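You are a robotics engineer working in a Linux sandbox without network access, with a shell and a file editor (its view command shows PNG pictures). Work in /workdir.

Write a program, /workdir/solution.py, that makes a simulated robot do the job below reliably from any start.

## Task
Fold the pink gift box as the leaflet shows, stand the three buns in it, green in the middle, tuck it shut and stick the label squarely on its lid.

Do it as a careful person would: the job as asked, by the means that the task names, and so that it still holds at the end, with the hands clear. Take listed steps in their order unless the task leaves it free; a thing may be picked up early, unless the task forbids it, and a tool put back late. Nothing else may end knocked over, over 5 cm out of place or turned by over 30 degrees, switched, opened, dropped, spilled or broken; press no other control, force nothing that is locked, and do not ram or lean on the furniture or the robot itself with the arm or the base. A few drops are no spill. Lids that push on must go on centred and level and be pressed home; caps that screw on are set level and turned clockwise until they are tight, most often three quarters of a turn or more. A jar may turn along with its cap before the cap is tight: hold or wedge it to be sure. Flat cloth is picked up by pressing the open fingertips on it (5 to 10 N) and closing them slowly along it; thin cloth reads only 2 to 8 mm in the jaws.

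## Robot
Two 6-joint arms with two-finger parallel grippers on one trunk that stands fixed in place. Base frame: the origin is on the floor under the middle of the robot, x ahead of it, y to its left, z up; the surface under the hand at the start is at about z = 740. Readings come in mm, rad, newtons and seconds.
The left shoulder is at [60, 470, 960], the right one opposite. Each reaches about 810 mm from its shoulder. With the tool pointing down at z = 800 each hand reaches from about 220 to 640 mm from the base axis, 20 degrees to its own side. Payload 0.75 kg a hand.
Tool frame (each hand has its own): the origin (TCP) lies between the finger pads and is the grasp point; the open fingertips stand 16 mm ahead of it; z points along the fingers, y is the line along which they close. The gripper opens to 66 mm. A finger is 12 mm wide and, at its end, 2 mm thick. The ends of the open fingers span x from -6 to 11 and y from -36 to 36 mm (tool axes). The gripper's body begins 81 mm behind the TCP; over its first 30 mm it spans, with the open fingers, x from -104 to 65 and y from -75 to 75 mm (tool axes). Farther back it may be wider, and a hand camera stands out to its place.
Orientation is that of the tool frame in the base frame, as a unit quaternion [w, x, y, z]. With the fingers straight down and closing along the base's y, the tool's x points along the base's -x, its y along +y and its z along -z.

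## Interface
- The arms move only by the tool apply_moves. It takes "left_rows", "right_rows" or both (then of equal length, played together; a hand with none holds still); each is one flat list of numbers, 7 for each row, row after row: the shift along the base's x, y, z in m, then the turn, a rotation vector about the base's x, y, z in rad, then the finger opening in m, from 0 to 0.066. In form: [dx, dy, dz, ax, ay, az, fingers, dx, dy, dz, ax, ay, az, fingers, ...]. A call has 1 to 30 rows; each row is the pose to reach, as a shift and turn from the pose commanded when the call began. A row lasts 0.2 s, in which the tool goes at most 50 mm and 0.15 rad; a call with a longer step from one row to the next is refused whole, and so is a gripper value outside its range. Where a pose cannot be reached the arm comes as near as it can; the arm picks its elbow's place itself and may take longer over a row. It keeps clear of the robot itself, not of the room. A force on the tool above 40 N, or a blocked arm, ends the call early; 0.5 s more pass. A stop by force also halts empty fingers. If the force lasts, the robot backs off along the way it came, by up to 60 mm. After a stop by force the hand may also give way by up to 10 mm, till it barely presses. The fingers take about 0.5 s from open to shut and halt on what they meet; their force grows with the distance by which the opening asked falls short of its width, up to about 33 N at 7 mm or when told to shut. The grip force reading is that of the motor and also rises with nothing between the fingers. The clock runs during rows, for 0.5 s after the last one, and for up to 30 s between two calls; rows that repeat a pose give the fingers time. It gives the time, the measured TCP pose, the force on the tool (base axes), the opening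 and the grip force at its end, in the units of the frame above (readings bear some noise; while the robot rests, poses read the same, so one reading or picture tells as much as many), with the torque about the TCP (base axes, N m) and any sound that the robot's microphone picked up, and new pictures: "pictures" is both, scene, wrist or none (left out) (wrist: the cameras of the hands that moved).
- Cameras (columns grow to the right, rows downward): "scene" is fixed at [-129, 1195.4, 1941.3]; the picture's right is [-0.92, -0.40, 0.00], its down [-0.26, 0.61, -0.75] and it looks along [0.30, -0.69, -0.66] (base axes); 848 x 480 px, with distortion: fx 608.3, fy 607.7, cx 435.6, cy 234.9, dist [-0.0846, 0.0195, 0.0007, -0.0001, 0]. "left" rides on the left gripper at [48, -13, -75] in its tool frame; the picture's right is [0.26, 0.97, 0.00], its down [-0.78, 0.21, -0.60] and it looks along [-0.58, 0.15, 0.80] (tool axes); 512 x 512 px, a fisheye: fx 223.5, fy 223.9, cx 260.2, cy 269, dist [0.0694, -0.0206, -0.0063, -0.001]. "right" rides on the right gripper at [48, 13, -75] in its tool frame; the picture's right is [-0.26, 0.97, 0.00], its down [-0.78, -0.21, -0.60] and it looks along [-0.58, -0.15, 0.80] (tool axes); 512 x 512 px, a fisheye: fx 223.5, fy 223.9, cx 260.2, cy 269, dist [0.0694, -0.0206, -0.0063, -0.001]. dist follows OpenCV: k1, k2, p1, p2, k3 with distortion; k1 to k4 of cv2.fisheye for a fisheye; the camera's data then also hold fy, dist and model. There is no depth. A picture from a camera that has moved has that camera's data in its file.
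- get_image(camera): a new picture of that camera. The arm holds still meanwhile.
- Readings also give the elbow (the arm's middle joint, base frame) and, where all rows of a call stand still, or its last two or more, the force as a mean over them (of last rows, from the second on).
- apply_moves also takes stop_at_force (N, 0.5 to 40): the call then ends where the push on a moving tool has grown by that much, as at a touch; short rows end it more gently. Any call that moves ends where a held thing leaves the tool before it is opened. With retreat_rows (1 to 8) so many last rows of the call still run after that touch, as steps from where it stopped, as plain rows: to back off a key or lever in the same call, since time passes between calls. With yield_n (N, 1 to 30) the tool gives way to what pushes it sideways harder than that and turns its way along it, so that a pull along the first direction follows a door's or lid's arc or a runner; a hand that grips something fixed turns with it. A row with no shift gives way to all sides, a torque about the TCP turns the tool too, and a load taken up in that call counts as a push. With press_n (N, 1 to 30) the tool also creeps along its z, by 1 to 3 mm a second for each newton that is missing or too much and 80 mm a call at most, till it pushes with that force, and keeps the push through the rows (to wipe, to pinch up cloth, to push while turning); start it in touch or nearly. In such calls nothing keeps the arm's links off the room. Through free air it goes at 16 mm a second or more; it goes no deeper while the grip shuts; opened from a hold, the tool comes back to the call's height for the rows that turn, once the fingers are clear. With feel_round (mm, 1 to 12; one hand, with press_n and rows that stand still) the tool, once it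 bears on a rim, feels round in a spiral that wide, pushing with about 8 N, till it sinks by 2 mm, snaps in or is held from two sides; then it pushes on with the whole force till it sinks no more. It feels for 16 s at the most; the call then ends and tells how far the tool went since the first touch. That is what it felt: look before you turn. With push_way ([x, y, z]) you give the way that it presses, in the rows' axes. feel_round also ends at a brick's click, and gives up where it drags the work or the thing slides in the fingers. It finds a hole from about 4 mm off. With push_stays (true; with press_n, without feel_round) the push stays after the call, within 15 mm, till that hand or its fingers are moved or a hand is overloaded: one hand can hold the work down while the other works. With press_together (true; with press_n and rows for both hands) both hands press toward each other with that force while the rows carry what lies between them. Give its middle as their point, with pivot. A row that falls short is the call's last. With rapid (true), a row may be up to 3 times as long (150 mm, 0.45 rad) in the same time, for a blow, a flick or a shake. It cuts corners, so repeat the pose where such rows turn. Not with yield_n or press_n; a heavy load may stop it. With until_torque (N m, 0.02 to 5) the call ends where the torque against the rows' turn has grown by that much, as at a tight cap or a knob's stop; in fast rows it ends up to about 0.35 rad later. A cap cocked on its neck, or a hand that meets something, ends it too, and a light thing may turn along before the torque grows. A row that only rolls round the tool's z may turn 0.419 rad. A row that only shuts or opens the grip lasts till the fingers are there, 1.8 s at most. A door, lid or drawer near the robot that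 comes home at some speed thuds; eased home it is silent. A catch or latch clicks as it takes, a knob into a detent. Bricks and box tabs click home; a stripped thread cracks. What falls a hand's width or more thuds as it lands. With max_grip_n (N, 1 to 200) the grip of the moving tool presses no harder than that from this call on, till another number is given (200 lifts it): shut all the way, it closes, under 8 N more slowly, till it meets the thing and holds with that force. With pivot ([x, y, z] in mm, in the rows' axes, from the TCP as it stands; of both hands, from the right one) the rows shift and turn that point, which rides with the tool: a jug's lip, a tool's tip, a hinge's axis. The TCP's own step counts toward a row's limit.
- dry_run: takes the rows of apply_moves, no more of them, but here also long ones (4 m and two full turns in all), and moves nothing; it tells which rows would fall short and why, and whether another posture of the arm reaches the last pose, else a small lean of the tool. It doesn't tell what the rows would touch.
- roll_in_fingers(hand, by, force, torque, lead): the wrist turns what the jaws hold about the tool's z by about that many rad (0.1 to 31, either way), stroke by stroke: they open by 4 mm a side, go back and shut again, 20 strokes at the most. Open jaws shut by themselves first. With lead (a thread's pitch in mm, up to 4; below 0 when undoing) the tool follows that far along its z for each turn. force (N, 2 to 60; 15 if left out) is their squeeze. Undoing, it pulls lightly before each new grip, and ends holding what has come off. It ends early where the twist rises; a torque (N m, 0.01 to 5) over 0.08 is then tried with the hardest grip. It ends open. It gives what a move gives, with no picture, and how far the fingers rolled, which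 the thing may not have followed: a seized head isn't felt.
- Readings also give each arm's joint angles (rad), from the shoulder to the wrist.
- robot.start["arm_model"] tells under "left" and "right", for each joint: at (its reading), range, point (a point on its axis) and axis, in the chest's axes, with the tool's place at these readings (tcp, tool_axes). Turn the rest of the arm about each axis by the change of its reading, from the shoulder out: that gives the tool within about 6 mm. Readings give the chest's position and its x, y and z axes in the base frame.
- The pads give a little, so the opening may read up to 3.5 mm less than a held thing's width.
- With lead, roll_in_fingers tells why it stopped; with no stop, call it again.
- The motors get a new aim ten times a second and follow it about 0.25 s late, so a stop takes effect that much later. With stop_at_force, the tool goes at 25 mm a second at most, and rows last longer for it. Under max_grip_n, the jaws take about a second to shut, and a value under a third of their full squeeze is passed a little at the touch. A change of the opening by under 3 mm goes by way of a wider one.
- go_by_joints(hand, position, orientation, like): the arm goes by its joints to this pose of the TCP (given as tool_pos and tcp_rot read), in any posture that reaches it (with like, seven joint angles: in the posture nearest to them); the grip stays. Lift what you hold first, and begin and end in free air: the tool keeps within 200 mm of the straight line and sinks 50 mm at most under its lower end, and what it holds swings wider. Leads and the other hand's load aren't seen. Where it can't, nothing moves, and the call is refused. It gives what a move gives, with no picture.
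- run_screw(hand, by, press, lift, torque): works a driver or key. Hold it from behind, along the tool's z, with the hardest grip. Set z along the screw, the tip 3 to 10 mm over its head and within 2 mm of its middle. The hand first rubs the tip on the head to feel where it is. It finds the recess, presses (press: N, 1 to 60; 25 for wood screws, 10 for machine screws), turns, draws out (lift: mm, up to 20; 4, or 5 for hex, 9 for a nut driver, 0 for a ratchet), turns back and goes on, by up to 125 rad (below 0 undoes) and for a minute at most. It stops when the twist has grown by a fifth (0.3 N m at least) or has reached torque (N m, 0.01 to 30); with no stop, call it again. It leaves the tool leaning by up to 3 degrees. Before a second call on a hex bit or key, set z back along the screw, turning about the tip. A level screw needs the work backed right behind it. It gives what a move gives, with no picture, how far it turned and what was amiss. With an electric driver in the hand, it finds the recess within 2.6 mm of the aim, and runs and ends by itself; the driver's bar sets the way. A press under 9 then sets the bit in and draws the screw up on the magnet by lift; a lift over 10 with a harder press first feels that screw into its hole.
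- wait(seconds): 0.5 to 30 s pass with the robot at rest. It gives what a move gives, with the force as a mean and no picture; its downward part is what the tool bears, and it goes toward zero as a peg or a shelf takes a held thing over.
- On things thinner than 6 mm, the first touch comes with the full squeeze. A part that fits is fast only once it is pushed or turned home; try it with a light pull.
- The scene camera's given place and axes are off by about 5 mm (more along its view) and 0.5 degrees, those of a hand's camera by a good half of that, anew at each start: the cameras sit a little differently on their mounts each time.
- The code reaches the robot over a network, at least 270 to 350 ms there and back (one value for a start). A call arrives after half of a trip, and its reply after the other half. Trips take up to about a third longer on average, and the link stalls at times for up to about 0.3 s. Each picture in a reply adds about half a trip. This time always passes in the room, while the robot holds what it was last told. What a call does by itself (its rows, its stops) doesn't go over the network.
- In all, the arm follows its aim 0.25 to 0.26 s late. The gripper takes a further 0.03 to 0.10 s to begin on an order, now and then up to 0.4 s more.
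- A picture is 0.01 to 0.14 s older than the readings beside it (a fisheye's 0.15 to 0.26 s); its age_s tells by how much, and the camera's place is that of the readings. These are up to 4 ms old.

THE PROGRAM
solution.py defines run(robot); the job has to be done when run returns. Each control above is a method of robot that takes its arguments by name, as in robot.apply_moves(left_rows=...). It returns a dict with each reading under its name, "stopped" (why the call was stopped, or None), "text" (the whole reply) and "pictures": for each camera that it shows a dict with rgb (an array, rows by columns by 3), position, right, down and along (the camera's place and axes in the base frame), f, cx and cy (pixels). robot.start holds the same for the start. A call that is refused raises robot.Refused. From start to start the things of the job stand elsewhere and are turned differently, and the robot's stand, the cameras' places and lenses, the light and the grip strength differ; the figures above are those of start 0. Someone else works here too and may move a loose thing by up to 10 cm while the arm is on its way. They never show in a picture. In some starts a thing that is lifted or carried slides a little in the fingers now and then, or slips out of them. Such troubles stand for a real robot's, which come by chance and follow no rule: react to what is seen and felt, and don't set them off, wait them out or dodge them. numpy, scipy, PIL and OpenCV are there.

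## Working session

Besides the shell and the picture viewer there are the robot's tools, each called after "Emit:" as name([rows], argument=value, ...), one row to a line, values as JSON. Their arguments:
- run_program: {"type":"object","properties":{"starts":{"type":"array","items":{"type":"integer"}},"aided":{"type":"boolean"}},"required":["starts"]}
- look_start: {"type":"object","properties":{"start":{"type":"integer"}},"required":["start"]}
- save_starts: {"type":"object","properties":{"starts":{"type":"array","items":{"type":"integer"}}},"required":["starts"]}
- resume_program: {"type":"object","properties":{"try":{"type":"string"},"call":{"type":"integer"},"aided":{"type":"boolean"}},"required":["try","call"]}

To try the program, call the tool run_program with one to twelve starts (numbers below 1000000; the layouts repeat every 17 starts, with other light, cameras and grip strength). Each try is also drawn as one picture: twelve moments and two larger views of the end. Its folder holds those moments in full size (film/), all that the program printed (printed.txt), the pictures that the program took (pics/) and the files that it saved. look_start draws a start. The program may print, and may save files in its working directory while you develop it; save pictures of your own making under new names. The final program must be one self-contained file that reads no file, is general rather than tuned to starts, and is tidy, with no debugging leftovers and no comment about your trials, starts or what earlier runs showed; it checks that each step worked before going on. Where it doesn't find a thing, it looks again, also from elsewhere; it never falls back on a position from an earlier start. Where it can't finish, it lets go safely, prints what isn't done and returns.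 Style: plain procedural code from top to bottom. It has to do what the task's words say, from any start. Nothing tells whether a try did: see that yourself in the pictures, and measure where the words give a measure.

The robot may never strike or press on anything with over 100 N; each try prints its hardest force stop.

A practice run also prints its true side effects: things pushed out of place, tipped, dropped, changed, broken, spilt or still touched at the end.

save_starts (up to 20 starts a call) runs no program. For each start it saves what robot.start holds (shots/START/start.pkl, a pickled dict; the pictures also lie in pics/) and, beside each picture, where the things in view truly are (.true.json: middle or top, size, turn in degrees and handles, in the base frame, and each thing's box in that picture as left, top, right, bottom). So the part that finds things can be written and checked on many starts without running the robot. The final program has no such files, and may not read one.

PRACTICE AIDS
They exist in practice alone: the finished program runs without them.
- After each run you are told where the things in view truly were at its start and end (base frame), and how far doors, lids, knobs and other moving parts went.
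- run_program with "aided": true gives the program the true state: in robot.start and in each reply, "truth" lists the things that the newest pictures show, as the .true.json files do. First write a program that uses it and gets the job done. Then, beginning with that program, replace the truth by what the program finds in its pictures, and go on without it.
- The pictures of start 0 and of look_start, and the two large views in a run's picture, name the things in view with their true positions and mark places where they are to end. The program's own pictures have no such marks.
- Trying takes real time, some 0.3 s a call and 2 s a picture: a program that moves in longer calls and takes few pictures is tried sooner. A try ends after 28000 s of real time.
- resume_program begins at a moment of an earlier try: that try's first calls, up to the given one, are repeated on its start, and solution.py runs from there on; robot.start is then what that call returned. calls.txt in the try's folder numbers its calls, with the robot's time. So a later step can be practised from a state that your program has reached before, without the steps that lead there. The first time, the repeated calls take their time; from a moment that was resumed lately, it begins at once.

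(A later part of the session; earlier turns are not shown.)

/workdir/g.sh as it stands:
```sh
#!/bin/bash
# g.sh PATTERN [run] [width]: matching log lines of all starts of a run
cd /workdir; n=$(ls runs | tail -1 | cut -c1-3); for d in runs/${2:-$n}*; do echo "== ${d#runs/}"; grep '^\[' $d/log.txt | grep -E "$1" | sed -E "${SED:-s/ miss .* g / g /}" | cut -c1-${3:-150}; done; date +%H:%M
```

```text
truly, parts that move: pink gift box front wall turns from 90 (shut) to 0 (open) degrees: 0 at the start, 0 to 148.9 on the way, 84.7 at the end; pink gift box left lid wing turns from 90 (shut) to 0 (open) degrees: 0 at the start, -9.9 to 149.7 on the way, 88.9 at the end; pink gift box left back ear turns from 90 (shut) to 0 (open) degrees: 0 at the start, -16 to 142.8 on the way, 89.5 at the end; pink gift box right front ear turns from 90 (shut) to 0 (open) degrees: -0 at the start, -29 to 140.3 on the way, 89.4 at the end; pink gift box right outer wall turns from 90 (shut) to 0 (open) degrees: -0 at the start, -0.6 to 93.2 on the way, 89.5 at the end; pink gift box left inner wall turns from 90 (shut) to 0 (open) degrees: -0 at the start, -0.1 to 100.6 on the way, 86.2 at the end; pink gift box back wall turns from 90 (shut) to 0 (open) degrees: -0 at the start, -0.1 to 143.2 on the way, 91.3 at the end; pink gift box left wall top turns from 90 (shut) to 0 (open) degrees: -0 at the start, -0.4 to 97.8 on the way, 93.1 at the end

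start 33: the program ran to its end; ended at 1236 s after 482 calls; force stops 0; side effects: none; picture: runs/071_start33/film.png
truly, at the start (base frame, mm): pink gift box middle [331.0, -31.0, 741.0], turned -71.0 degrees; purple cased bun middle [354.0, 236.0, 759.0], turned -57.0 degrees; green cased bun middle [393.0, 341.0, 759.0], turned -76.0 degrees; purple cased bun middle [631.0, 200.0, 759.0], turned 44.0 degrees; order label middle [357.0, -342.0, 815.0], turned -115.0 degrees; pink gift box right outer wall middle [373.0, -156.0, 741.0], turned to -0.0 degrees (shut 90.0, open 0.0); pink gift box right front ear middle [295.0, -172.0, 741.0], turned to -0.0 degrees (shut 90.0, open 0.0); pink gift box right wall top middle [383.0, -187.0, 741.0], turned to -0.0 degrees (shut 90.0, open 0.0); pink gift box front wall middle [254.0, -56.0, 741.0], turned to 0.0 degrees (shut 90.0, open 0.0); pink gift box right back ear middle [445.0, -122.0, 741.0], turned to 0.0 degrees (shut 90.0, open 0.0); pink gift box right inner wall middle [393.0, -217.0, 741.0], turned to -0.0 degrees (shut 90.0, open 0.0); pink gift box back wall middle [407.0, -5.0, 741.0], turned to -0.0 degrees (shut 90.0, open 0.0); pink gift box left inner wall middle [268.0, 155.0, 741.0], turned to -0.0 degrees (shut 90.0, open 0.0); pink gift box left lid wing middle [446.0, 127.0, 741.0], turned to 0.0 degrees (shut 90.0, open 0.0); pink gift box left back ear middle [366.0, 110.0, 741.0], turned to 0.0 degrees (shut 90.0, open 0.0); pink gift box left wall top middle [278.0, 125.0, 741.0], turned to -0.0 degrees (shut 90.0, open 0.0)
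truly, at the end (base frame, mm): order label middle [359.0, -54.0, 799.0], turned -75.0 degrees; label feeder middle [401.0, -361.0, 777.0], turned -114.0 degrees; pink gift box right wall top middle [372.0, -111.0, 800.0], turned to 85.0 degrees (shut 90.0, open 0.0); pink gift box right front ear middle [342.0, -119.0, 771.0], turned to 89.4 degrees (shut 90.0, open 0.0); pink gift box right outer wall middle [373.0, -114.0, 771.0], turned to 89.5 degrees (shut 90.0, open 0.0); pink gift box left wall top middle [316.0, 82.0, 800.0], turned to 89.5 degrees (shut 90.0, open 0.0); pink gift box right inner wall middle [371.0, -107.0, 772.0], turned to 94.3 degrees (shut 90.0, open 0.0); pink gift box right lid wing middle [371.0, -103.0, 776.0], turned to 89.1 degrees (shut 90.0, open 0.0); pink gift box left outer wall middle [315.0, 85.0, 771.0], turned to 89.5 degrees (shut 90.0, open 0.0); pink gift box left inner wall middle [317.0, 78.0, 771.0], turned to 89.8 degrees (shut 90.0, open 0.0); pink gift box left lid wing middle [320.0, 75.0, 776.0], turned to 88.9 degrees (shut 90.0, open 0.0); pink gift box left front ear middle [286.0, 73.0, 771.0], turned to 89.4 degrees (shut 90.0, open 0.0); pink gift box front wall middle [293.0, -30.0, 770.0], turned to 85.4 degrees (shut 90.0, open 0.0); pink gift box tuck flap middle [297.0, -28.0, 769.0], turned to 87.6 degrees (shut 90.0, open 0.0); pink gift box lid middle [345.0, -14.0, 797.0], turned to 91.8 degrees (shut 90.0, open 0.0); pink gift box back wall middle [393.0, 0.0, 771.0], turned to 90.8 degrees (shut 90.0, open 0.0)
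truly, parts that move: pink gift box right outer wall turns from 90 (shut) to 0 (open) degrees: -0 at the start, -1.6 to 92.9 on the way, 89.5 at the end; pink gift box right front ear turns from 90 (shut) to 0 (open) degrees: -0 at the start, -27.9 to 142.9 on the way, 89.4 at the end; pink gift box right wall top turns from 90 (shut) to 0 (open) degrees: -0 at the start, -0 to 87.8 on the way, 85 at the end; pink gift box front wall turns from 90 (shut) to 0 (open) degrees: 0 at the start, 0 to 148.6 on the way, 85.4 at the end; pink gift box right back ear turns from 90 (shut) to 0 (open) degrees: 0 at the start, -1.2 to 133.4 on the way, 89.4 at the end; pink gift box right inner wall turns from 90 (shut) to 0 (open) degrees: -0 at the start, -0 to 106.7 on the way, 94.3 at the end; pink gift box back wall turns from 90 (shut) to 0 (open) degrees: -0 at the start, -0.4 to 143.1 on the way, 90.8 at the end; pink gift box left inner wall turns from 90 (shut) to 0 (open) degrees: -0 at the start, -0.1 to 109.4 on the way, 89.8 at the end
```

```bash
cd /workdir && ./g.sh 'Trouble|wrist off|NOT DONE|\] end|\] buns \[\(' 071 200 | head -80
```

```text
== 071_start19
[12] buns [('purple', array([281.5, 341.2, 740. ])), ('purple', array([618.5, 261.9, 740. ])), ('green', array([398.3, 338.7, 740. ]))]
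[27] buns [('purple', array([281.4, 341.8, 740. ])), ('purple', array([618.3, 262.3, 740. ])), ('green', array([401.5, 391.3, 740. ]))]
[41] buns [('purple', array([281.7, 341.3, 740. ])), ('purple', array([580.5, 387.2, 740. ])), ('green', array([400.9, 391.9, 740. ]))]
[72] Trouble: the front wall is not between the fingers
[99] Trouble: the front wall is not between the fingers
[264] Trouble: the box has moved
[316] Trouble: the left inner wall stands at 1 degrees
[378] Trouble: the arm stopped: row 11 (row 11: the arm can't take that pose from this posture; short by 8.0 mm and 0.052 rad)
[400] buns [('p', 43, 340, 19, 0), ('g', 172, 357, 19, 0)]
[404] Trouble: a bun is no longer where it was
[419] buns [('p', 41, 416, 19, 0), ('g', 172, 357, 19, 0)]
[421] buns [('purple', array([580.2, 388.4, 740. ])), ('green', array([401.4, 391.4, 740. ]))]
[423] buns [('purple', array([580.2, 388.4, 740. ])), ('green', array([401.4, 391.4, 740. ])), ('purple', array([260. , 415.3, 740. ]))]
[444] buns [('p', 45, 418, 19, 0), ('g', 176, 358, 19, 0), ('p', 1, -38, 22, 0)]
[465] buns [('p', 0, 42, 22, 0), ('g', 172, 356, 19, 0), ('p', 2, -40, 22, 0)]
[476] buns [('p', 3, 59, 22, 0), ('g', 171, 355, 19, 0), ('p', 3, -59, 22, 0)]
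[497] buns [('p', 3, 64, 22, 0), ('g', 1, 1, 22, 0), ('p', 3, -59, 22, 0)]
[505] buns [('p', 5, 55, 22, 0), ('g', 1, 0, 22, 0), ('p', 3, -60, 22, 0)]
[515] buns [('p', 4, 57, 22, 0), ('g', 1, 4, 22, 0), ('p', 2, -51, 22, 0)]
[602] end [(array([  3. , -41.1,  59. ]), np.float64(-0.781478371761807), 3, [797.0, 801.0])]
== 071_start20
[12] buns [('purple', array([576.1, 294.2, 740. ])), ('purple', array([294.8, 330.6, 740. ])), ('green', array([417.8, 331. , 740. ]))]
[24] buns [('purple', array([576.7, 294.2, 740. ])), ('purple', array([295. , 330.6, 740. ])), ('green', array([419.4, 390.4, 740. ]))]
[38] buns [('purple', array([579.9, 391.1, 740. ])), ('purple', array([295.1, 330.7, 740. ])), ('green', array([419.3, 390.3, 740. ]))]
[207] Trouble: the left inner wall stands at 1 degrees
[279] buns [('p', 54, 327, 19, 0), ('g', 188, 353, 19, 0), ('p', 345, 312, 19, 0)]
[301] buns [('p', 61, 330, 19, 0), ('g', 195, 353, 19, 0), ('p', 0, -42, 22, 0)]
[320] buns [('p', 2, 40, 22, 0), ('g', 193, 352, 19, 0), ('p', 0, -44, 22, 0)]
[331] buns [('p', 3, 60, 22, 0), ('g', 193, 352, 19, 0), ('p', 1, -59, 22, 0)]
[351] buns [('p', 4, 64, 22, 0), ('g', 0, 0, 22, 0), ('p', 1, -61, 22, 0)]
[361] buns [('p', 4, 53, 22, 0), ('g', 0, -1, 22, 0), ('p', 1, -61, 22, 0)]
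[371] buns [('p', 3, 54, 22, 0), ('g', -1, 0, 22, 0), ('p', 1, -53, 22, 0)]
[457] end [(array([  3. , -41.2,  59. ]), np.float64(-0.19515353123396295), 3, [797.0, 801.0])]
== 071_start21
[12] buns [('purple', array([250.1, 279.6, 740. ])), ('purple', array([492. , 323.8, 740. ])), ('green', array([373.3, 348. , 740. ]))]
[25] buns [('purple', array([489.5, 391.8, 740. ])), ('purple', array([250.1, 279.9, 740. ])), ('green', array([374.2, 348.1, 740. ]))]
[39] buns [('purple', array([488. , 389.9, 740. ])), ('purple', array([267.7, 328.4, 740. ])), ('green', array([372.8, 346.8, 740. ]))]
[167] Trouble: the arm stopped: row 14 (row 14: the arm can't take that pose from this posture; short by 7.0 mm and 0.052 rad)
[236] Trouble: the arm stopped: row 11 (row 11: the arm can't take that pose from this posture; short by 8.0 mm and 0.035 rad)
[257] buns [('p', 31, 332, 19, 0), ('g', 136, 322, 19, 0)]
[278] buns [('p', 38, 337, 19, 0), ('g', 143, 324, 19, 0), ('p', 2, -40, 22, 0)]
[299] buns [('p', 1, 38, 22, 0), ('g', 143, 322, 19, 0), ('p', 2, -43, 22, 0)]
[310] buns [('p', 3, 58, 22, 0), ('g', 143, 323, 19, 0), ('p', 4, -59, 22, 0)]
[330] buns [('p', 4, 60, 22, 0), ('g', 3, -3, 22, 0), ('p', 5, -64, 22, 0)]
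[340] buns [('p', 4, 62, 22, 0), ('g', 3, 3, 22, 0), ('p', 6, -51, 22, 0)]
[348] buns [('p', 4, 54, 22, 0), ('g', 3, 0, 22, 0), ('p', 6, -54, 22, 0)]
[434] end [(array([  6.4, -39. ,  59. ]), np.float64(0.1434812803448544), 3, [797.0, 801.0])]
== 071_start22
[12] buns [('purple', array([582.6, 277.7, 740. ])), ('purple', array([248.9, 249.9, 740. ])), ('green', array([369.5, 343.2, 740. ]))]
[27] buns [('purple', array([576.7, 392.2, 740. ])), ('purple', array([248.8, 249.3, 740. ])), ('green', array([369.3, 342.6, 740. ]))]
[42] buns [('purple', array([269. , 331.2, 740. ])), ('purple', array([575.5, 391.3, 740. ])), ('green', array([368.4, 342.5, 740. ]))]
[249] buns [('p', 33, 335, 19, 0), ('g', 133, 319, 19, 0), ('p', 346, 311, 19, 0)]
[272] buns [('p', -1, -40, 22, 0), ('g', 136, 320, 19, 0), ('p', 350, 310, 19, 0)]
[292] buns [('p', 0, -43, 22, 0), ('g', 134, 318, 19, 0), ('p', 3, 42, 22, 0)]
[303] buns [('p', 0, -57, 22, 0), ('g', 134, 318, 19, 0), ('p', 5, 57, 22, 0)]
[324] buns [('p', 0, -66, 22, 0), ('g', 4, -1, 22, 0), ('p', 5, 61, 22, 0)]
[334] buns [('p', -1, -51, 22, 0), ('g', 4, 4, 22, 0), ('p', 4, 62, 22, 0)]
[343] buns [('p', -1, -53, 22, 0), ('g', 4, 1, 22, 0), ('p', 6, 56, 22, 0)]
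[425] end [(array([  3. , -42.1,  59. ]), np.float64(-1.3393211883197331), 3, [797.0, 801.0])]
== 071_start23
[12] buns [('purple', array([525. , 258.9, 740. ])), ('purple', array([306.9, 371.6, 740. ])), ('green', array([404.6, 311.2, 740. ]))]
[24] buns [('purple', array([524.6, 257.9, 740. ])), ('purple', array([306.9, 372.1, 740. ])), ('green', array([399.9, 390.6, 740. ]))]
[39] buns [('purple', array([521. , 391.4, 740. ])), ('purple', array([308.2, 371.7, 740. ])), ('green', array([400. , 390.7, 740. ]))]
[178] Trouble: the arm stopped: row 11 (row 11: the arm can't take that pose from this posture; short by 3.0 mm and 0.07 rad)
[257] Trouble: the arm stopped: row 10 (row 10: the arm can't take that pose from this posture; short by 8.0 mm and 0.035 rad)
[282] buns [('p', 77, 363, 19, 0), ('g', 171, 356, 19, 0), ('p', 289, 326, 19, 0)]
[301] buns [('p', 85, 366, 19, 0), ('g', 179, 357, 19, 0), ('p', 4, -40, 22, 0)]
[322] buns [('p', 1, 41, 22, 0), ('g', 176, 356, 19, 0), ('p', 5, -41, 22, 0)]
[333] buns [('p', 2, 57, 22, 0), ('g', 175, 356, 19, 0), ('p', 3, -57, 22, 0)]
[353] buns [('p', 3, 61, 22, 0), ('g', 6, 1, 22, 0), ('p', 3, -58, 22, 0)]
[360] buns [('p', 4, 55, 22, 0), ('g', 6, -1, 22, 0), ('p', 3, -60, 22, 0)]
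[370] buns [('p', 3, 57, 22, 0), ('g', 6, 3, 22, 0), ('p', 4, -52, 22, 0)]
[458] end [(array([  1.4, -39.8,  59. ]), np.float64(0.1434812803448544), 3, [797.0, 801.0])]
== 071_start24
[12] buns [('purple', array([490.4, 332.9, 740. ])), ('purple', array([243.3, 273.8, 740. ])), ('green', array([510.9, 219.6, 740. ]))]
[24] buns [('purple', array([489.1, 391.1, 740. ])), ('purple', array([243.7, 274.5, 740. ])), ('green', array([511.2, 220. , 740. ]))]
[36] buns [('purple', array([488.2, 388.9, 740. ])), ('purple', array([269.7, 329.4, 740. ])), ('green', array([508.8, 218.4, 740. ]))]
[49] buns [('purple', array([488.7, 390.1, 740. ])), ('purple', array([271.1, 330.3, 740. ])), ('green', array([578.6, 390.7, 740. ]))]
[263] buns [('p', 28, 333, 19, 0), ('g', 343, 314, 19, 0), ('p', 255, 336, 19, 0)]
```

```bash
cd /workdir; wc -l src/*.py; cat dev/build.py; cat dev/all.py
```

```text
   392 src/10_arm.py
   242 src/20_see.py
   116 src/30_box.py
   261 src/35_fit.py
    77 src/37_spots.py
   451 src/40_fold.py
   194 src/50_buns.py
   174 src/60_lid.py
   156 src/70_label.py
    73 src/75_run.py
   129 src/80_dev.py
  2265 total
"""Builds the tidy program from src/ into the given path."""
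import ast, glob, re, sys
s = ''.join(open(f).read() for f in sorted(glob.glob('/workdir/src/[1-7]*.py')))
s = ''.join(l for l in s.splitlines(True) if not l.rstrip().endswith('# DEV'))
while True:
    c = next((n for n in ast.walk(ast.parse(s)) if isinstance(n, ast.Call) and getattr(n.func, 'id', '') == 'with_folds'), None)
    if not c: break
    s = s.replace(ast.get_source_segment(s, c), ast.get_source_segment(s, c.args[2]))
s = re.sub(r'\n{4,}', '\n\n\n', s).rstrip() + '\n'
open(sys.argv[1], 'w').write(s)
tree = ast.parse(s)
import builtins
loads = {n.id for n in ast.walk(tree) if isinstance(n, ast.Name) and isinstance(n.ctx, ast.Load)}
defs = {n.id for n in ast.walk(tree) if isinstance(n, ast.Name) and isinstance(n.ctx, ast.Store)} | {n.name for n in ast.walk(tree) if isinstance(n, (ast.FunctionDef, ast.ClassDef, ast.ExceptHandler))} | {n.arg for n in ast.walk(tree) if isinstance(n, ast.arg)} | {a.asname or a.name for n in ast.walk(tree) if isinstance(n, (ast.Import, ast.ImportFrom)) for a in n.names}
print(len(s.splitlines()), 'lines; undefined', loads - defs - set(dir(builtins)), 'unused', defs - loads - {None, '_', 'run'}, 'long', sum(len(l) > 125 for l in s.splitlines()))
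def dev(robot): steps(robot, tries=2)
```

```bash
cd /workdir && ./g.sh 'Trouble|wrist off|NOT DONE|\] end' 071 150 | tail -n +22; for d in runs/071_*; do echo -n "$d "; grep -E "\] buns \[\('[pg]'," $d/log.txt | tail -1 | cut -c1-120; done
```

```text
== 071_start24
[436] end [(array([  4.8, -41.3,  59. ]), np.float64(-0.26551847719598953), 3, [797.0, 801.0])]
== 071_start25
[239] Trouble: the arm stopped: row 11 (row 11: the arm can't take that pose from this posture; short by 9.0 mm and 0.052 rad)
[423] end [(array([  3.1, -41.4,  59. ]), np.float64(-1.0542416117196218), 3, [797.0, 801.0])]
== 071_start27
[230] Trouble: the arm stopped: row 11 (row 11: the arm can't take that pose from this posture; short by 9.0 mm and 0.052 rad)
[418] end [(array([  1. , -39.4,  59. ]), np.float64(-0.11555103773445197), 3, [797.0, 801.0])]
== 071_start28
[253] Trouble: the arm stopped: row 11 (row 11: joint 4 at its end (1 is at the shoulder); short by 7.0 mm and 0.035 rad)
[259] Trouble: the arm stopped: row 2 (row 2: joint 4 at its end (1 is at the shoulder); short by 8.0 mm and 0.052 rad)
[460] end [(array([  2.5, -42.3,  59. ]), np.float64(-0.781478371761807), 3, [797.0, 801.0])]
== 071_start30
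[29] Trouble: a bun is no longer where it was
[224] Trouble: the left inner wall stands at 1 degrees
[278] Trouble: the arm stopped: row 10 (row 10: the arm can't take that pose from this posture; short by 5.0 mm and 0.035 rad)
[442] Trouble: the lid stands at 41 degrees
[476] Trouble: the label has not come off its feeder
[521] end [(array([  4.1, -41.9,  59. ]), np.float64(-0.8565187196551456), 3, [797.0, 801.0])]
== 071_start32
[31] Trouble: a bun is no longer where it was
[253] Trouble: the arm stopped: row 11 (row 11: the arm can't take that pose from this posture; short by 10.0 mm and 0.052 rad)
[462] end [(array([  0.2, -36.8,  59. ]), np.float64(0.1434812803448544), 3, [797.0, 801.0])]
== 071_start33
[429] Trouble: the label has not come off its feeder
[475] end [(array([  2.7, -41. ,  59. ]), np.float64(-1.195153531233963), 3, [797.0, 801.0])]
09:31
runs/071_start19 [515] buns [('p', 4, 57, 22, 0), ('g', 1, 4, 22, 0), ('p', 2, -51, 22, 0)]
runs/071_start20 [371] buns [('p', 3, 54, 22, 0), ('g', -1, 0, 22, 0), ('p', 1, -53, 22, 0)]
runs/071_start21 [348] buns [('p', 4, 54, 22, 0), ('g', 3, 0, 22, 0), ('p', 6, -54, 22, 0)]
runs/071_start22 [343] buns [('p', -1, -53, 22, 0), ('g', 4, 1, 22, 0), ('p', 6, 56, 22, 0)]
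runs/071_start23 [370] buns [('p', 3, 57, 22, 0), ('g', 6, 3, 22, 0), ('p', 4, -52, 22, 0)]
runs/071_start24 [348] buns [('p', 4, 57, 22, 0), ('g', 3, 1, 22, 0), ('p', 5, -59, 22, 0)]
runs/071_start25 [334] buns [('p', 5, 56, 22, 0), ('g', -2, -5, 22, 0), ('p', 8, -60, 22, 0)]
runs/071_start27 [333] buns [('p', 3, 59, 22, 0), ('g', 0, -1, 22, 0), ('p', 8, -54, 22, 0)]
runs/071_start28 [371] buns [('p', 8, -58, 22, 0), ('g', 1, -3, 22, 0), ('p', 3, 55, 22, 0)]
runs/071_start30 [393] buns [('p', 3, 57, 22, 0), ('g', 2, -1, 22, 0), ('p', 11, -54, 22, 0)]
runs/071_start32 [373] buns [('p', 5, 57, 22, 0), ('g', -2, 2, 22, 0), ('p', 5, -54, 22, 0)]
runs/071_start33 [369] buns [('p', 4, -54, 22, 0), ('g', 2, 1, 22, 0), ('p', 12, 56, 22, 0)]
```

```bash
cd /workdir && cat src/10_arm.py src/75_run.py
```

```text
import re

import cv2
import numpy as np
from scipy.spatial.distance import cdist
from scipy.spatial.transform import Rotation

HANDS = ("left", "right")
SIDE = {"left": 1, "right": -1}
OTHER = {"left": "right", "right": "left"}
TABLE = 740.0
UP = np.array([0.0, 0.0, 1.0])
DOWN = np.diag([-1.0, 1.0, -1.0])

# The arm: link lengths (mm), joint limits (rad), friction dead bands (rad), give (rad per N mm).
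UPPER, KNEE = np.hypot(300, 59.55), np.arctan2(59.55, 300)
FORE, HAND = 300.0, 199.7
TIP = np.array([3.0, 0.0, 16.0])
Q_LOW = np.array([-3.0, -1.78, 0.32, -3.0, -1.8, -3.0])
Q_HIGH = np.array([3.0, 1.2, 3.05, 3.0, 2.16, 3.0])
DEAD_BAND = np.array([4.6, 11.7, 7.1, 1.5, 1.1, 4.5]) / 1000
GIVE = 1 / np.array([43e3, 200e3, 170e3, 78e3, 37e3, 10.4e3])

# What the program knows: the robot, its last reply, both arms, the box.
W = {}


class Trouble(Exception):
    """A step did not work out."""


# ---------------------------------------------------------------- geometry

def rot_y(a):
    c, s = np.cos(a), np.sin(a)
    return np.array([[c, 0, s], [0, 1, 0], [-s, 0, c]])


def rot_z(a):
    c, s = np.cos(a), np.sin(a)
    return np.array([[c, -s, 0], [s, c, 0], [0, 0, 1]])


def ry(deg):
    return rot_y(np.radians(deg))


def rz(deg):
    return rot_z(np.radians(deg))


def turn(vector):
    return cv2.Rodrigues(np.asarray(vector, float))[0]


def turn_of(R):
    return Rotation.from_matrix(R).as_rotvec()


def vec(*values):
    return np.array(values, float)


def norm(v):
    return np.linalg.norm(v, axis=-1)


def unit(v):
    return v / (norm(v)[..., None] + 1e-12)


def aim(heading, lean, roll=0):
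    """Fingers leaning from straight down toward a heading; at roll 0 the camera trails them."""
    return rz(heading) @ ry(-lean) @ DOWN @ rz(roll)


# ---------------------------------------------------------------- kinematics

def chain(hand, q):
    """TCP, tool axes, joint points and joint axes of the nominal arm."""
    s = -SIDE[hand]
    shoulder = vec(60, -470 * s, 960)
    A = rot_z(s * q[0])
    B = A @ rot_y(q[1])
    C = B @ rot_y(q[2])
    D = C @ rot_z(s * q[3])
    E = D @ rot_y(q[4])
    R = E @ rot_z(s * q[5])
    elbow = shoulder + B @ vec(59.55, 0, 300)
    wrist = elbow + C[:, 2] * FORE
    points = np.array([shoulder, shoulder, elbow, wrist, wrist, wrist])
    axes = np.array([s * A[:, 2], B[:, 1], C[:, 1], s * C[:, 2], D[:, 1], s * E[:, 2]])
    return wrist + R[:, 2] * HAND, R, points, axes


def jacobian(hand, q, ahead=(0, 0, 0)):
    p, R, points, axes = chain(hand, q)
    return np.vstack([np.cross(axes, p + R @ ahead - points).T, axes.T])


def nominal_joints(hand, p, R):
    """Joints of the nominal arm for a TCP pose, in both postures of the wrist."""
    s = -SIDE[hand]
    w = p - R[:, 2] * HAND - vec(60, -470 * s, 960)
    c = (w @ w - UPPER ** 2 - FORE ** 2) / (2 * UPPER * FORE)
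    if abs(c) > 1:
        return []
    bend = np.arccos(c)
    pitch = np.arctan2(np.hypot(w[0], w[1]), w[2]) - np.arctan2(FORE * np.sin(bend), UPPER + FORE * c)
    yaw = np.arctan2(w[1], w[0])
    M = (rot_z(yaw) @ rot_y(pitch + bend)).T @ R
    return [vec(s * yaw, pitch - KNEE, bend + KNEE, s * np.arctan2(f * M[1, 2], f * M[0, 2]),
                f * np.arccos(np.clip(M[2, 2], -1, 1)), s * np.arctan2(f * M[2, 1], -f * M[2, 0]))
            for f in (1, -1)]


def sag(hand, q):
    """How far each joint rests beyond its command under the arm's weight."""
    _, R, points, axes = chain(hand, q)
    lever = np.cross(-UP, axes)
    return (lever @ R[:, 0] * vec(0, -0.6, 1.2, -1.4, -1.0, -4.2)
            + lever @ R[:, 2] * vec(0, 2.2, 3.1, 10.3, 5.9, 0)
            + lever @ (points[3] - points[2]) * vec(0, 12.7, 7.4, 0, 0, 0) / 300
            + lever @ (points[2] - points[0]) * vec(0, 14.6, 0, 0, 0, 0) / 300) / 1000


def tip_pose(hand, q, cal=None):
    """True fingertip pose at joint readings q.

    cal: joint offsets (0:6, mrad), shift and turn of the arm's foot (6:12), of its camera (12:18).
    """
    cal = W[hand]["cal"] if cal is None else cal
    p, R = chain(hand, q + cal[:6] / 1000)[:2]
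    B, foot = turn(cal[9:12] / 1000), vec(60, 470 * SIDE[hand], 830)
    return foot + cal[6:9] + B @ (p + R @ TIP - foot), B @ R


def postures(hand, p, R):
    """All joint readings that put the true fingertips at a pose."""
    cal = W[hand]["cal"]
    B, foot = turn(cal[9:12] / 1000), vec(60, 470 * SIDE[hand], 830)
    both = nominal_joints(hand, foot + B.T @ (p - R @ TIP - foot - cal[6:9]), B.T @ R)
    return [q for q in (q - cal[:6] / 1000 for q in both) if (q > Q_LOW).all() and (q < Q_HIGH).all()]


def joints_for(hand, p, R, near):
    """The posture for a pose that is nearest to `near`, or None if the pose is out of reach."""
    return min(postures(hand, p, R), key=lambda q: np.abs(q - near).sum(), default=None)


def read_tcp(reply, hand):
    w, x, y, z = reply[hand + "_tcp_rot"]
    return vec(*reply[hand + "_tool_pos"]), Rotation.from_quat([x, y, z, w]).as_matrix()


def read_joints(reply, hand):
    """The joint readings, sharpened by the finer reading of the tool's pose."""
    q = np.delete(vec(*reply[hand + "_joint angles"]), 2)
    p, R = chain(hand, q)[:2]
    p_read, R_read = read_tcp(reply, hand)
    weight = vec(6, 6, 6, 800, 800, 800)
    J = jacobian(hand, q) * weight[:, None]
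    miss = np.r_[p_read - p, turn_of(R_read @ R.T)] * weight
    return q + np.linalg.solve(J.T @ J + np.eye(6) * 1400 ** 2, J.T @ miss)


# ---------------------------------------------------------------- motion

def begin(robot):
    W.clear()
    W.update(robot=robot, folds=dict.fromkeys(NAMES[1:], 0.0), doubts=set(), fixed=set(), things={}, buns=[],
             clicked=False, label="on its feeder")
    for hand in HANDS:
        q = read_joints(robot.start, hand)
        W[hand] = dict(cal=np.zeros(18), goal=q, gap=66.0, push=np.zeros(3), trim=np.zeros(6),
                       way=np.zeros(6), command=(chain(hand, q - sag(hand, q))[0], DOWN), drift=0)
    take_reply(robot.start)


def take_reply(reply):
    W["reply"] = reply
    for hand in HANDS:
        W[hand]["q"] = read_joints(reply, hand)


def tip(hand):
    """Where the fingertips are."""
    return tip_pose(hand, W[hand]["q"])


def goal(hand):
    """Where the fingertips were last sent."""
    return tip_pose(hand, W[hand]["goal"])


def command_for(hand, q, way, push):
    """The TCP command under which the joints come to q and the fingertips push as told."""
    load = GIVE * (jacobian(hand, q, TIP)[:3].T @ push)
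    ordered = q + DEAD_BAND * way - sag(hand, q) + load + W[hand]["trim"]
    return chain(hand, np.clip(ordered, Q_LOW - 0.03, Q_HIGH + 0.015))[:2]


def step_toward(start, end):
    """The pose on the way from start to end that one row can reach."""
    shift, swing = end[0] - start[0], turn_of(end[1] @ start[1].T)
    part = 1 / max(norm(shift) / 49, norm(swing) / 0.145, 1)
    return start[0] + part * shift, turn(part * swing) @ start[1]


def play(tracks, hold=0, **options):
    """Send rows of (joints, gap, push) per hand. A hand without a track rests in its dead band."""
    count, first = max(len(track) for track in tracks.values()) + hold, 0
    while first < count:
        rows, end = {}, min(first + 30, count)
        for hand in HANDS:
            arm = W[hand]
            if hand not in tracks:
                if not arm["way"].any() or options.get("pictures") == "wrist":
                    continue
                arm["way"] = np.zeros(6)
            track = tracks.get(hand) or [(arm["goal"], arm["gap"], arm["push"])]
            p0, R0 = arm["command"]
            rows[hand + "_rows"] = []
            for k in range(first, end):
                q, arm["gap"], arm["push"] = track[min(k, len(track) - 1)]
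                arm["way"] = np.clip(arm["way"] + (q - arm["goal"]) / 0.0006, -1, 1)
                arm["goal"] = q
                p, R = arm["command"] = step_toward(arm["command"], command_for(hand, q, arm["way"], arm["push"]))
                row = np.r_[(p - p0) / 1000, turn_of(R @ R0.T), np.clip(arm["gap"], 0, 66) / 1000]
                rows[hand + "_rows"] += row.tolist()
        reply = W["robot"].apply_moves(**rows, **{k: v for k, v in options.items() if end == count or k != "pictures"})
        take_reply(reply)
        W["clicked"] |= "click" in str(reply.get("heard"))
        why = reply["stopped"] or " ".join(reply[key] for key in reply if "out of reach" in key)
        # Card that springs off a finger also ends a call; the rest of the rows is then sent again.
        loose = "bun's place" not in W and re.search(r"row (\d+).*held thing left", why)
        for hand in HANDS:
            if why and hand + "_rows" in rows:
                arm = W[hand]
                arm.update(drift=0, trim=np.zeros(6))
                arm["command"] = command_for(hand, arm["q"], np.zeros(6), np.zeros(3))
                if not loose:
                    arm.update(goal=arm["q"], way=np.zeros(6), push=np.zeros(3))
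        if why and not loose:
            raise Trouble("the arm stopped: " + why)
        first = first + int(loose.group(1)) if loose else end
        count += bool(loose) and first >= count
    return reply


def pose(p=None, R=None, gap=None, push=(0, 0, 0)):
    """A waypoint for the fingertips; what is left out stays as it is."""
    return dict(p=p, R=R, gap=gap, push=vec(*push))


def plan(paths, speed, begins=None):
    """Rows along straight lines through each hand's waypoints; hands reach their n-th together."""
    tracks = {hand: [] for hand in paths}
    begins = begins or {hand: W[hand]["goal"] for hand in paths}
    state = {hand: (*tip_pose(hand, q), W[hand]["gap"], W[hand]["push"], q) for hand, q in begins.items()}
    for k in range(max(len(path) for path in paths.values())):
        ends, steps = {}, 1
        for hand, path in paths.items():
            point, (p0, R0, gap0, push0, _) = path[min(k, len(path) - 1)], state[hand]
            p, R, gap = (old if point[key] is None else point[key]
                         for key, old in (("p", p0), ("R", R0), ("gap", gap0)))
            ends[hand] = (p, R, gap, point["push"])
            steps = max(steps, norm(p - p0) / (0.2 * speed), norm(turn_of(R @ R0.T)) / 0.1,
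                        abs(gap - gap0) / (0.4 * speed), norm(point["push"] - push0) / 4)
        steps = int(np.ceil(steps - 1e-6))
        for hand, (p, R, gap, push) in ends.items():
            p0, R0, gap0, push0, q = state[hand]
            swing = turn_of(R @ R0.T)
            for t in np.arange(1, steps + 1) / steps:
                after = joints_for(hand, p0 + (p - p0) * t, turn(swing * t) @ R0, q)
                if after is None or np.abs(after - q).max() > 0.7:
                    raise Trouble("the %s hand cannot reach %s" % (hand, np.round(p0 + (p - p0) * t)))
                q = after
                tracks[hand].append((q, gap0 + (gap - gap0) * t, push0 + (push - push0) * t))
            state[hand] = (p, R, gap, push, q)
    return tracks


def move(hand, *path, speed=100, **options):
    return play(plan({hand: path}, speed), **options)


def move_both(paths, speed=100, **options):
    return play(plan(paths, speed), **options)


def posture_for(hand, path):
    """The posture at a path's first waypoint from which the hand best follows the rest."""
    best, lowest = None, np.inf
    for q in postures(hand, path[0]["p"], path[0]["R"]):
        try:
            rows = np.array([row[0] for row in plan({hand: path}, 200, {hand: q})[hand]])
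        except Trouble:
            continue
        room = np.minimum(rows - Q_LOW, Q_HIGH - rows)[:, 3:].min()
        cost = np.abs(q - W[hand]["goal"]).sum() + 2 * abs(q[3]) + 30 * max(0.3 - room, 0)
        if cost < lowest:
            best, lowest = q, cost
    if best is None:
        raise Trouble("the %s hand cannot work at %s" % (hand, np.round(path[0]["p"])))
    return best


def free_way(hand, end, bulge, steps):
    """Joints on the way to a posture: the wrist turns evenly, the fingertips keep to a bulged line."""
    start, rows = W[hand]["goal"], []
    a, b = tip_pose(hand, start)[0], tip_pose(hand, end)[0]
    knots = [start, end]
    if start[4] * end[4] < 0:
        # The arm follows through the stretched wrist only while the joints on both sides of it stand still.
        stretched = start + (end - start) * start[4] / (start[4] - end[4])
        knots[1:1] = [stretched + np.eye(6)[4] * np.clip(q[4], -0.2, 0.2) for q in knots]
    times = np.r_[0, np.cumsum(norm(np.diff(knots, axis=0) * (0, 0, 0, 1, 2, 1)) + 1e-6)]
    for t in np.arange(1, steps + 1) / steps:
        part = t * t * (3 - 2 * t) if bulge.any() else t
        q = vec(*[np.interp(part * times[-1], times, joint) for joint in np.transpose(knots)])
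        line = a + (b - a) * part + bulge * (1 - (2 * t - 1) ** 4)
        for _ in range(4):
            J = jacobian(hand, q, TIP)[:3, :3]
            q[:3] += np.linalg.solve(J.T @ J + np.eye(3) * 30 ** 2, J.T @ (line - tip_pose(hand, q)[0]))
            q = np.clip(q, Q_LOW, Q_HIGH)
        rows.append(q)
    return rows


def best_bulge(hand, end):
    """The smallest detour that keeps the hand clear of things."""
    things, s = obstacles(hand), SIDE[hand]
    best = (-np.inf, None)
    for bulge in ((0, 0, 0), (0, 0, 40), (-40, 0, 30), (0, 50 * s, 30), (0, 0, 90), (-80, 0, 50), (0, 100 * s, 50),
                  (-70, 80 * s, 50), (0, 0, 150), (-60, 60 * s, 140), (0, 0, 210)):
        room = [clearance(hand, q, things) for q in [W[hand]["goal"]] + free_way(hand, end, vec(*bulge), 36)]
        best = max(best, (min(room[1:-1]), bulge))
        if best[0] >= min(room[0] - 2, room[-1] - 2, 20):
            break
    if best[0] < 5: print("tight travel", hand, best, room[0], room[-1])  # DEV
    return vec(*best[1])


def travel(paths, **options):
    """Go through free air to each path's first waypoint, in the posture that suits the rest of the path."""
    ends = {hand: posture_for(hand, path) for hand, path in paths.items()}
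    bulges = {hand: best_bulge(hand, end) for hand, end in ends.items()}
    steps = 2
    for hand, end in ends.items():
        rows = [W[hand]["goal"]] + free_way(hand, end, bulges[hand], 16)
        for q0, q in zip(rows, rows[1:]):
            (p0, R0), (p, R) = tip_pose(hand, q0), tip_pose(hand, q)
            steps = max(steps, 16 * max(norm(p - p0) / 36, norm(turn_of(R @ R0.T)) / 0.115, np.abs(q - q0).max() / 0.2))
    tracks = {}
    for hand, end in ends.items():
        gap = W[hand]["gap"] if paths[hand][0]["gap"] is None else paths[hand][0]["gap"]
        tracks[hand] = [(q, gap, np.zeros(3)) for q in free_way(hand, end, bulges[hand], int(np.ceil(steps)))]
        W[hand]["trim"] = np.zeros(6)
    reply = play(tracks, **options)
    for hand in ends:
        learn_command(hand)
    return reply


def learn_command(hand):
    """In free air, what the hand misses its goal by tells where the robot's own command stands."""
    arm = W[hand]
    arm["drift"] += 1
    gain = max(1 / arm["drift"], 0.15)
    (p, R), (p_goal, R_goal) = chain(hand, arm["q"])[:2], chain(hand, arm["goal"])[:2]
    arm["command"] = (arm["command"][0] + gain * (p - p_goal),
                      turn(gain * turn_of(R @ R_goal.T)) @ arm["command"][1])
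    if abs(arm["q"][3] - arm["goal"][3]) > 0.15: print("wrist off", hand, arm["q"].round(2).tolist(), arm["goal"].round(2).tolist())  # DEV
    if abs(arm["q"][3] - arm["goal"][3]) > 1.5:
        arm["goal"] = arm["q"]
        raise Trouble("the %s wrist has taken another posture" % hand)


def settle(*hands, within=0.7, tries=3):
    """Trim the command until the hands, which must be free to move, stand at their goals."""
    for _ in range(tries):
        off = [hand for hand in hands if norm(tip(hand)[0] - goal(hand)[0]) > within]
        if not off:
            return
        for hand in off:
            arm = W[hand]
            miss = arm["goal"] - arm["q"]
            back = miss * arm["way"] <= 0
            arm["trim"] = arm["trim"] + miss * (np.abs(arm["way"]) > 0.5)
            arm["way"] = np.where(back, np.clip(miss / 0.001, -1, 1), arm["way"])
        play({hand: [] for hand in off}, hold=1)


# ---------------------------------------------------------------- the job

def survey():
    calibrate()
    survey_label()
    place = W["place"]
    for W["place"] in [vec(372, y, 0) for y in range(45, 96, 5)]:
        if all(clearance("right", q, W["things"]["feeder"]) > 10
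               for point in scoop_path("right") for q in postures("right", point["p"], point["R"])):
            break
    W["first place"], W["place"] = W["place"], place
    print("side y", W["first place"]); tlocate_off()  # DEV


def back_off():
    """Stop pressing, stand a held bun down, let go of the card, and get both hands clear."""
    if holds_bun():
        stand_bun(*W["bun's place"])
    W.pop("bun's place", None)
    for hand in sorted(HANDS, key=lambda hand: W[hand]["push"][2], reverse=True):
        p, R = goal(hand)
        gap = 0 if has_label(hand) else min(W["reply"][hand + "_finger_gap"] + 14, 66)
        play({hand: [(W[hand]["goal"], width, np.zeros(3)) for width in (W[hand]["gap"], gap)]}, hold=4, max_grip_n=200)
        for way in (40 * UP - 70 * R[:, 2], 90 * UP, 30 * UP):
            try:
                move(hand, pose(p + way), speed=70)
                break
            except Trouble:
                continue
    for hand in HANDS:
        park(hand)


def persist(step):
    """Do a step; when it goes wrong, back off, look at the box afresh and try again. Tells whether it is done."""
    for attempt in range(8):
        try:
            if attempt:
                back_off()
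            if attempt and step is not survey:
                locate(HANDS[attempt == 2], 2)
            step()
            return True
        except (Trouble, W["robot"].Refused) as trouble:
            print("Trouble:", trouble)
    return False


STEPS = (("find the blank and the label", survey),
         ("make room for the folding", clear_buns),
         ("fold the front wall", fold_front_wall),
         ("fold the back wall", fold_back_wall),
         ("fold the right side", lambda: fold_side("right")),
         ("fold the left side", lambda: fold_side("left")),
         ("stand the buns in the box", box_buns),
         ("fold the lid's flap and wings", fold_lid),
         ("tuck the box shut", shut_lid),
         ("stick the label on", stick_label))


def run(robot):
    begin(robot)
    note_cameras()
    for k, (_, step) in enumerate(STEPS):
        if not persist(step):
            print("Not done:", "; ".join(name for name, _ in STEPS[k:]))
            break
    try:
        back_off()
    except (Trouble, robot.Refused) as trouble:
        print("The hands may not be clear:", trouble)
```

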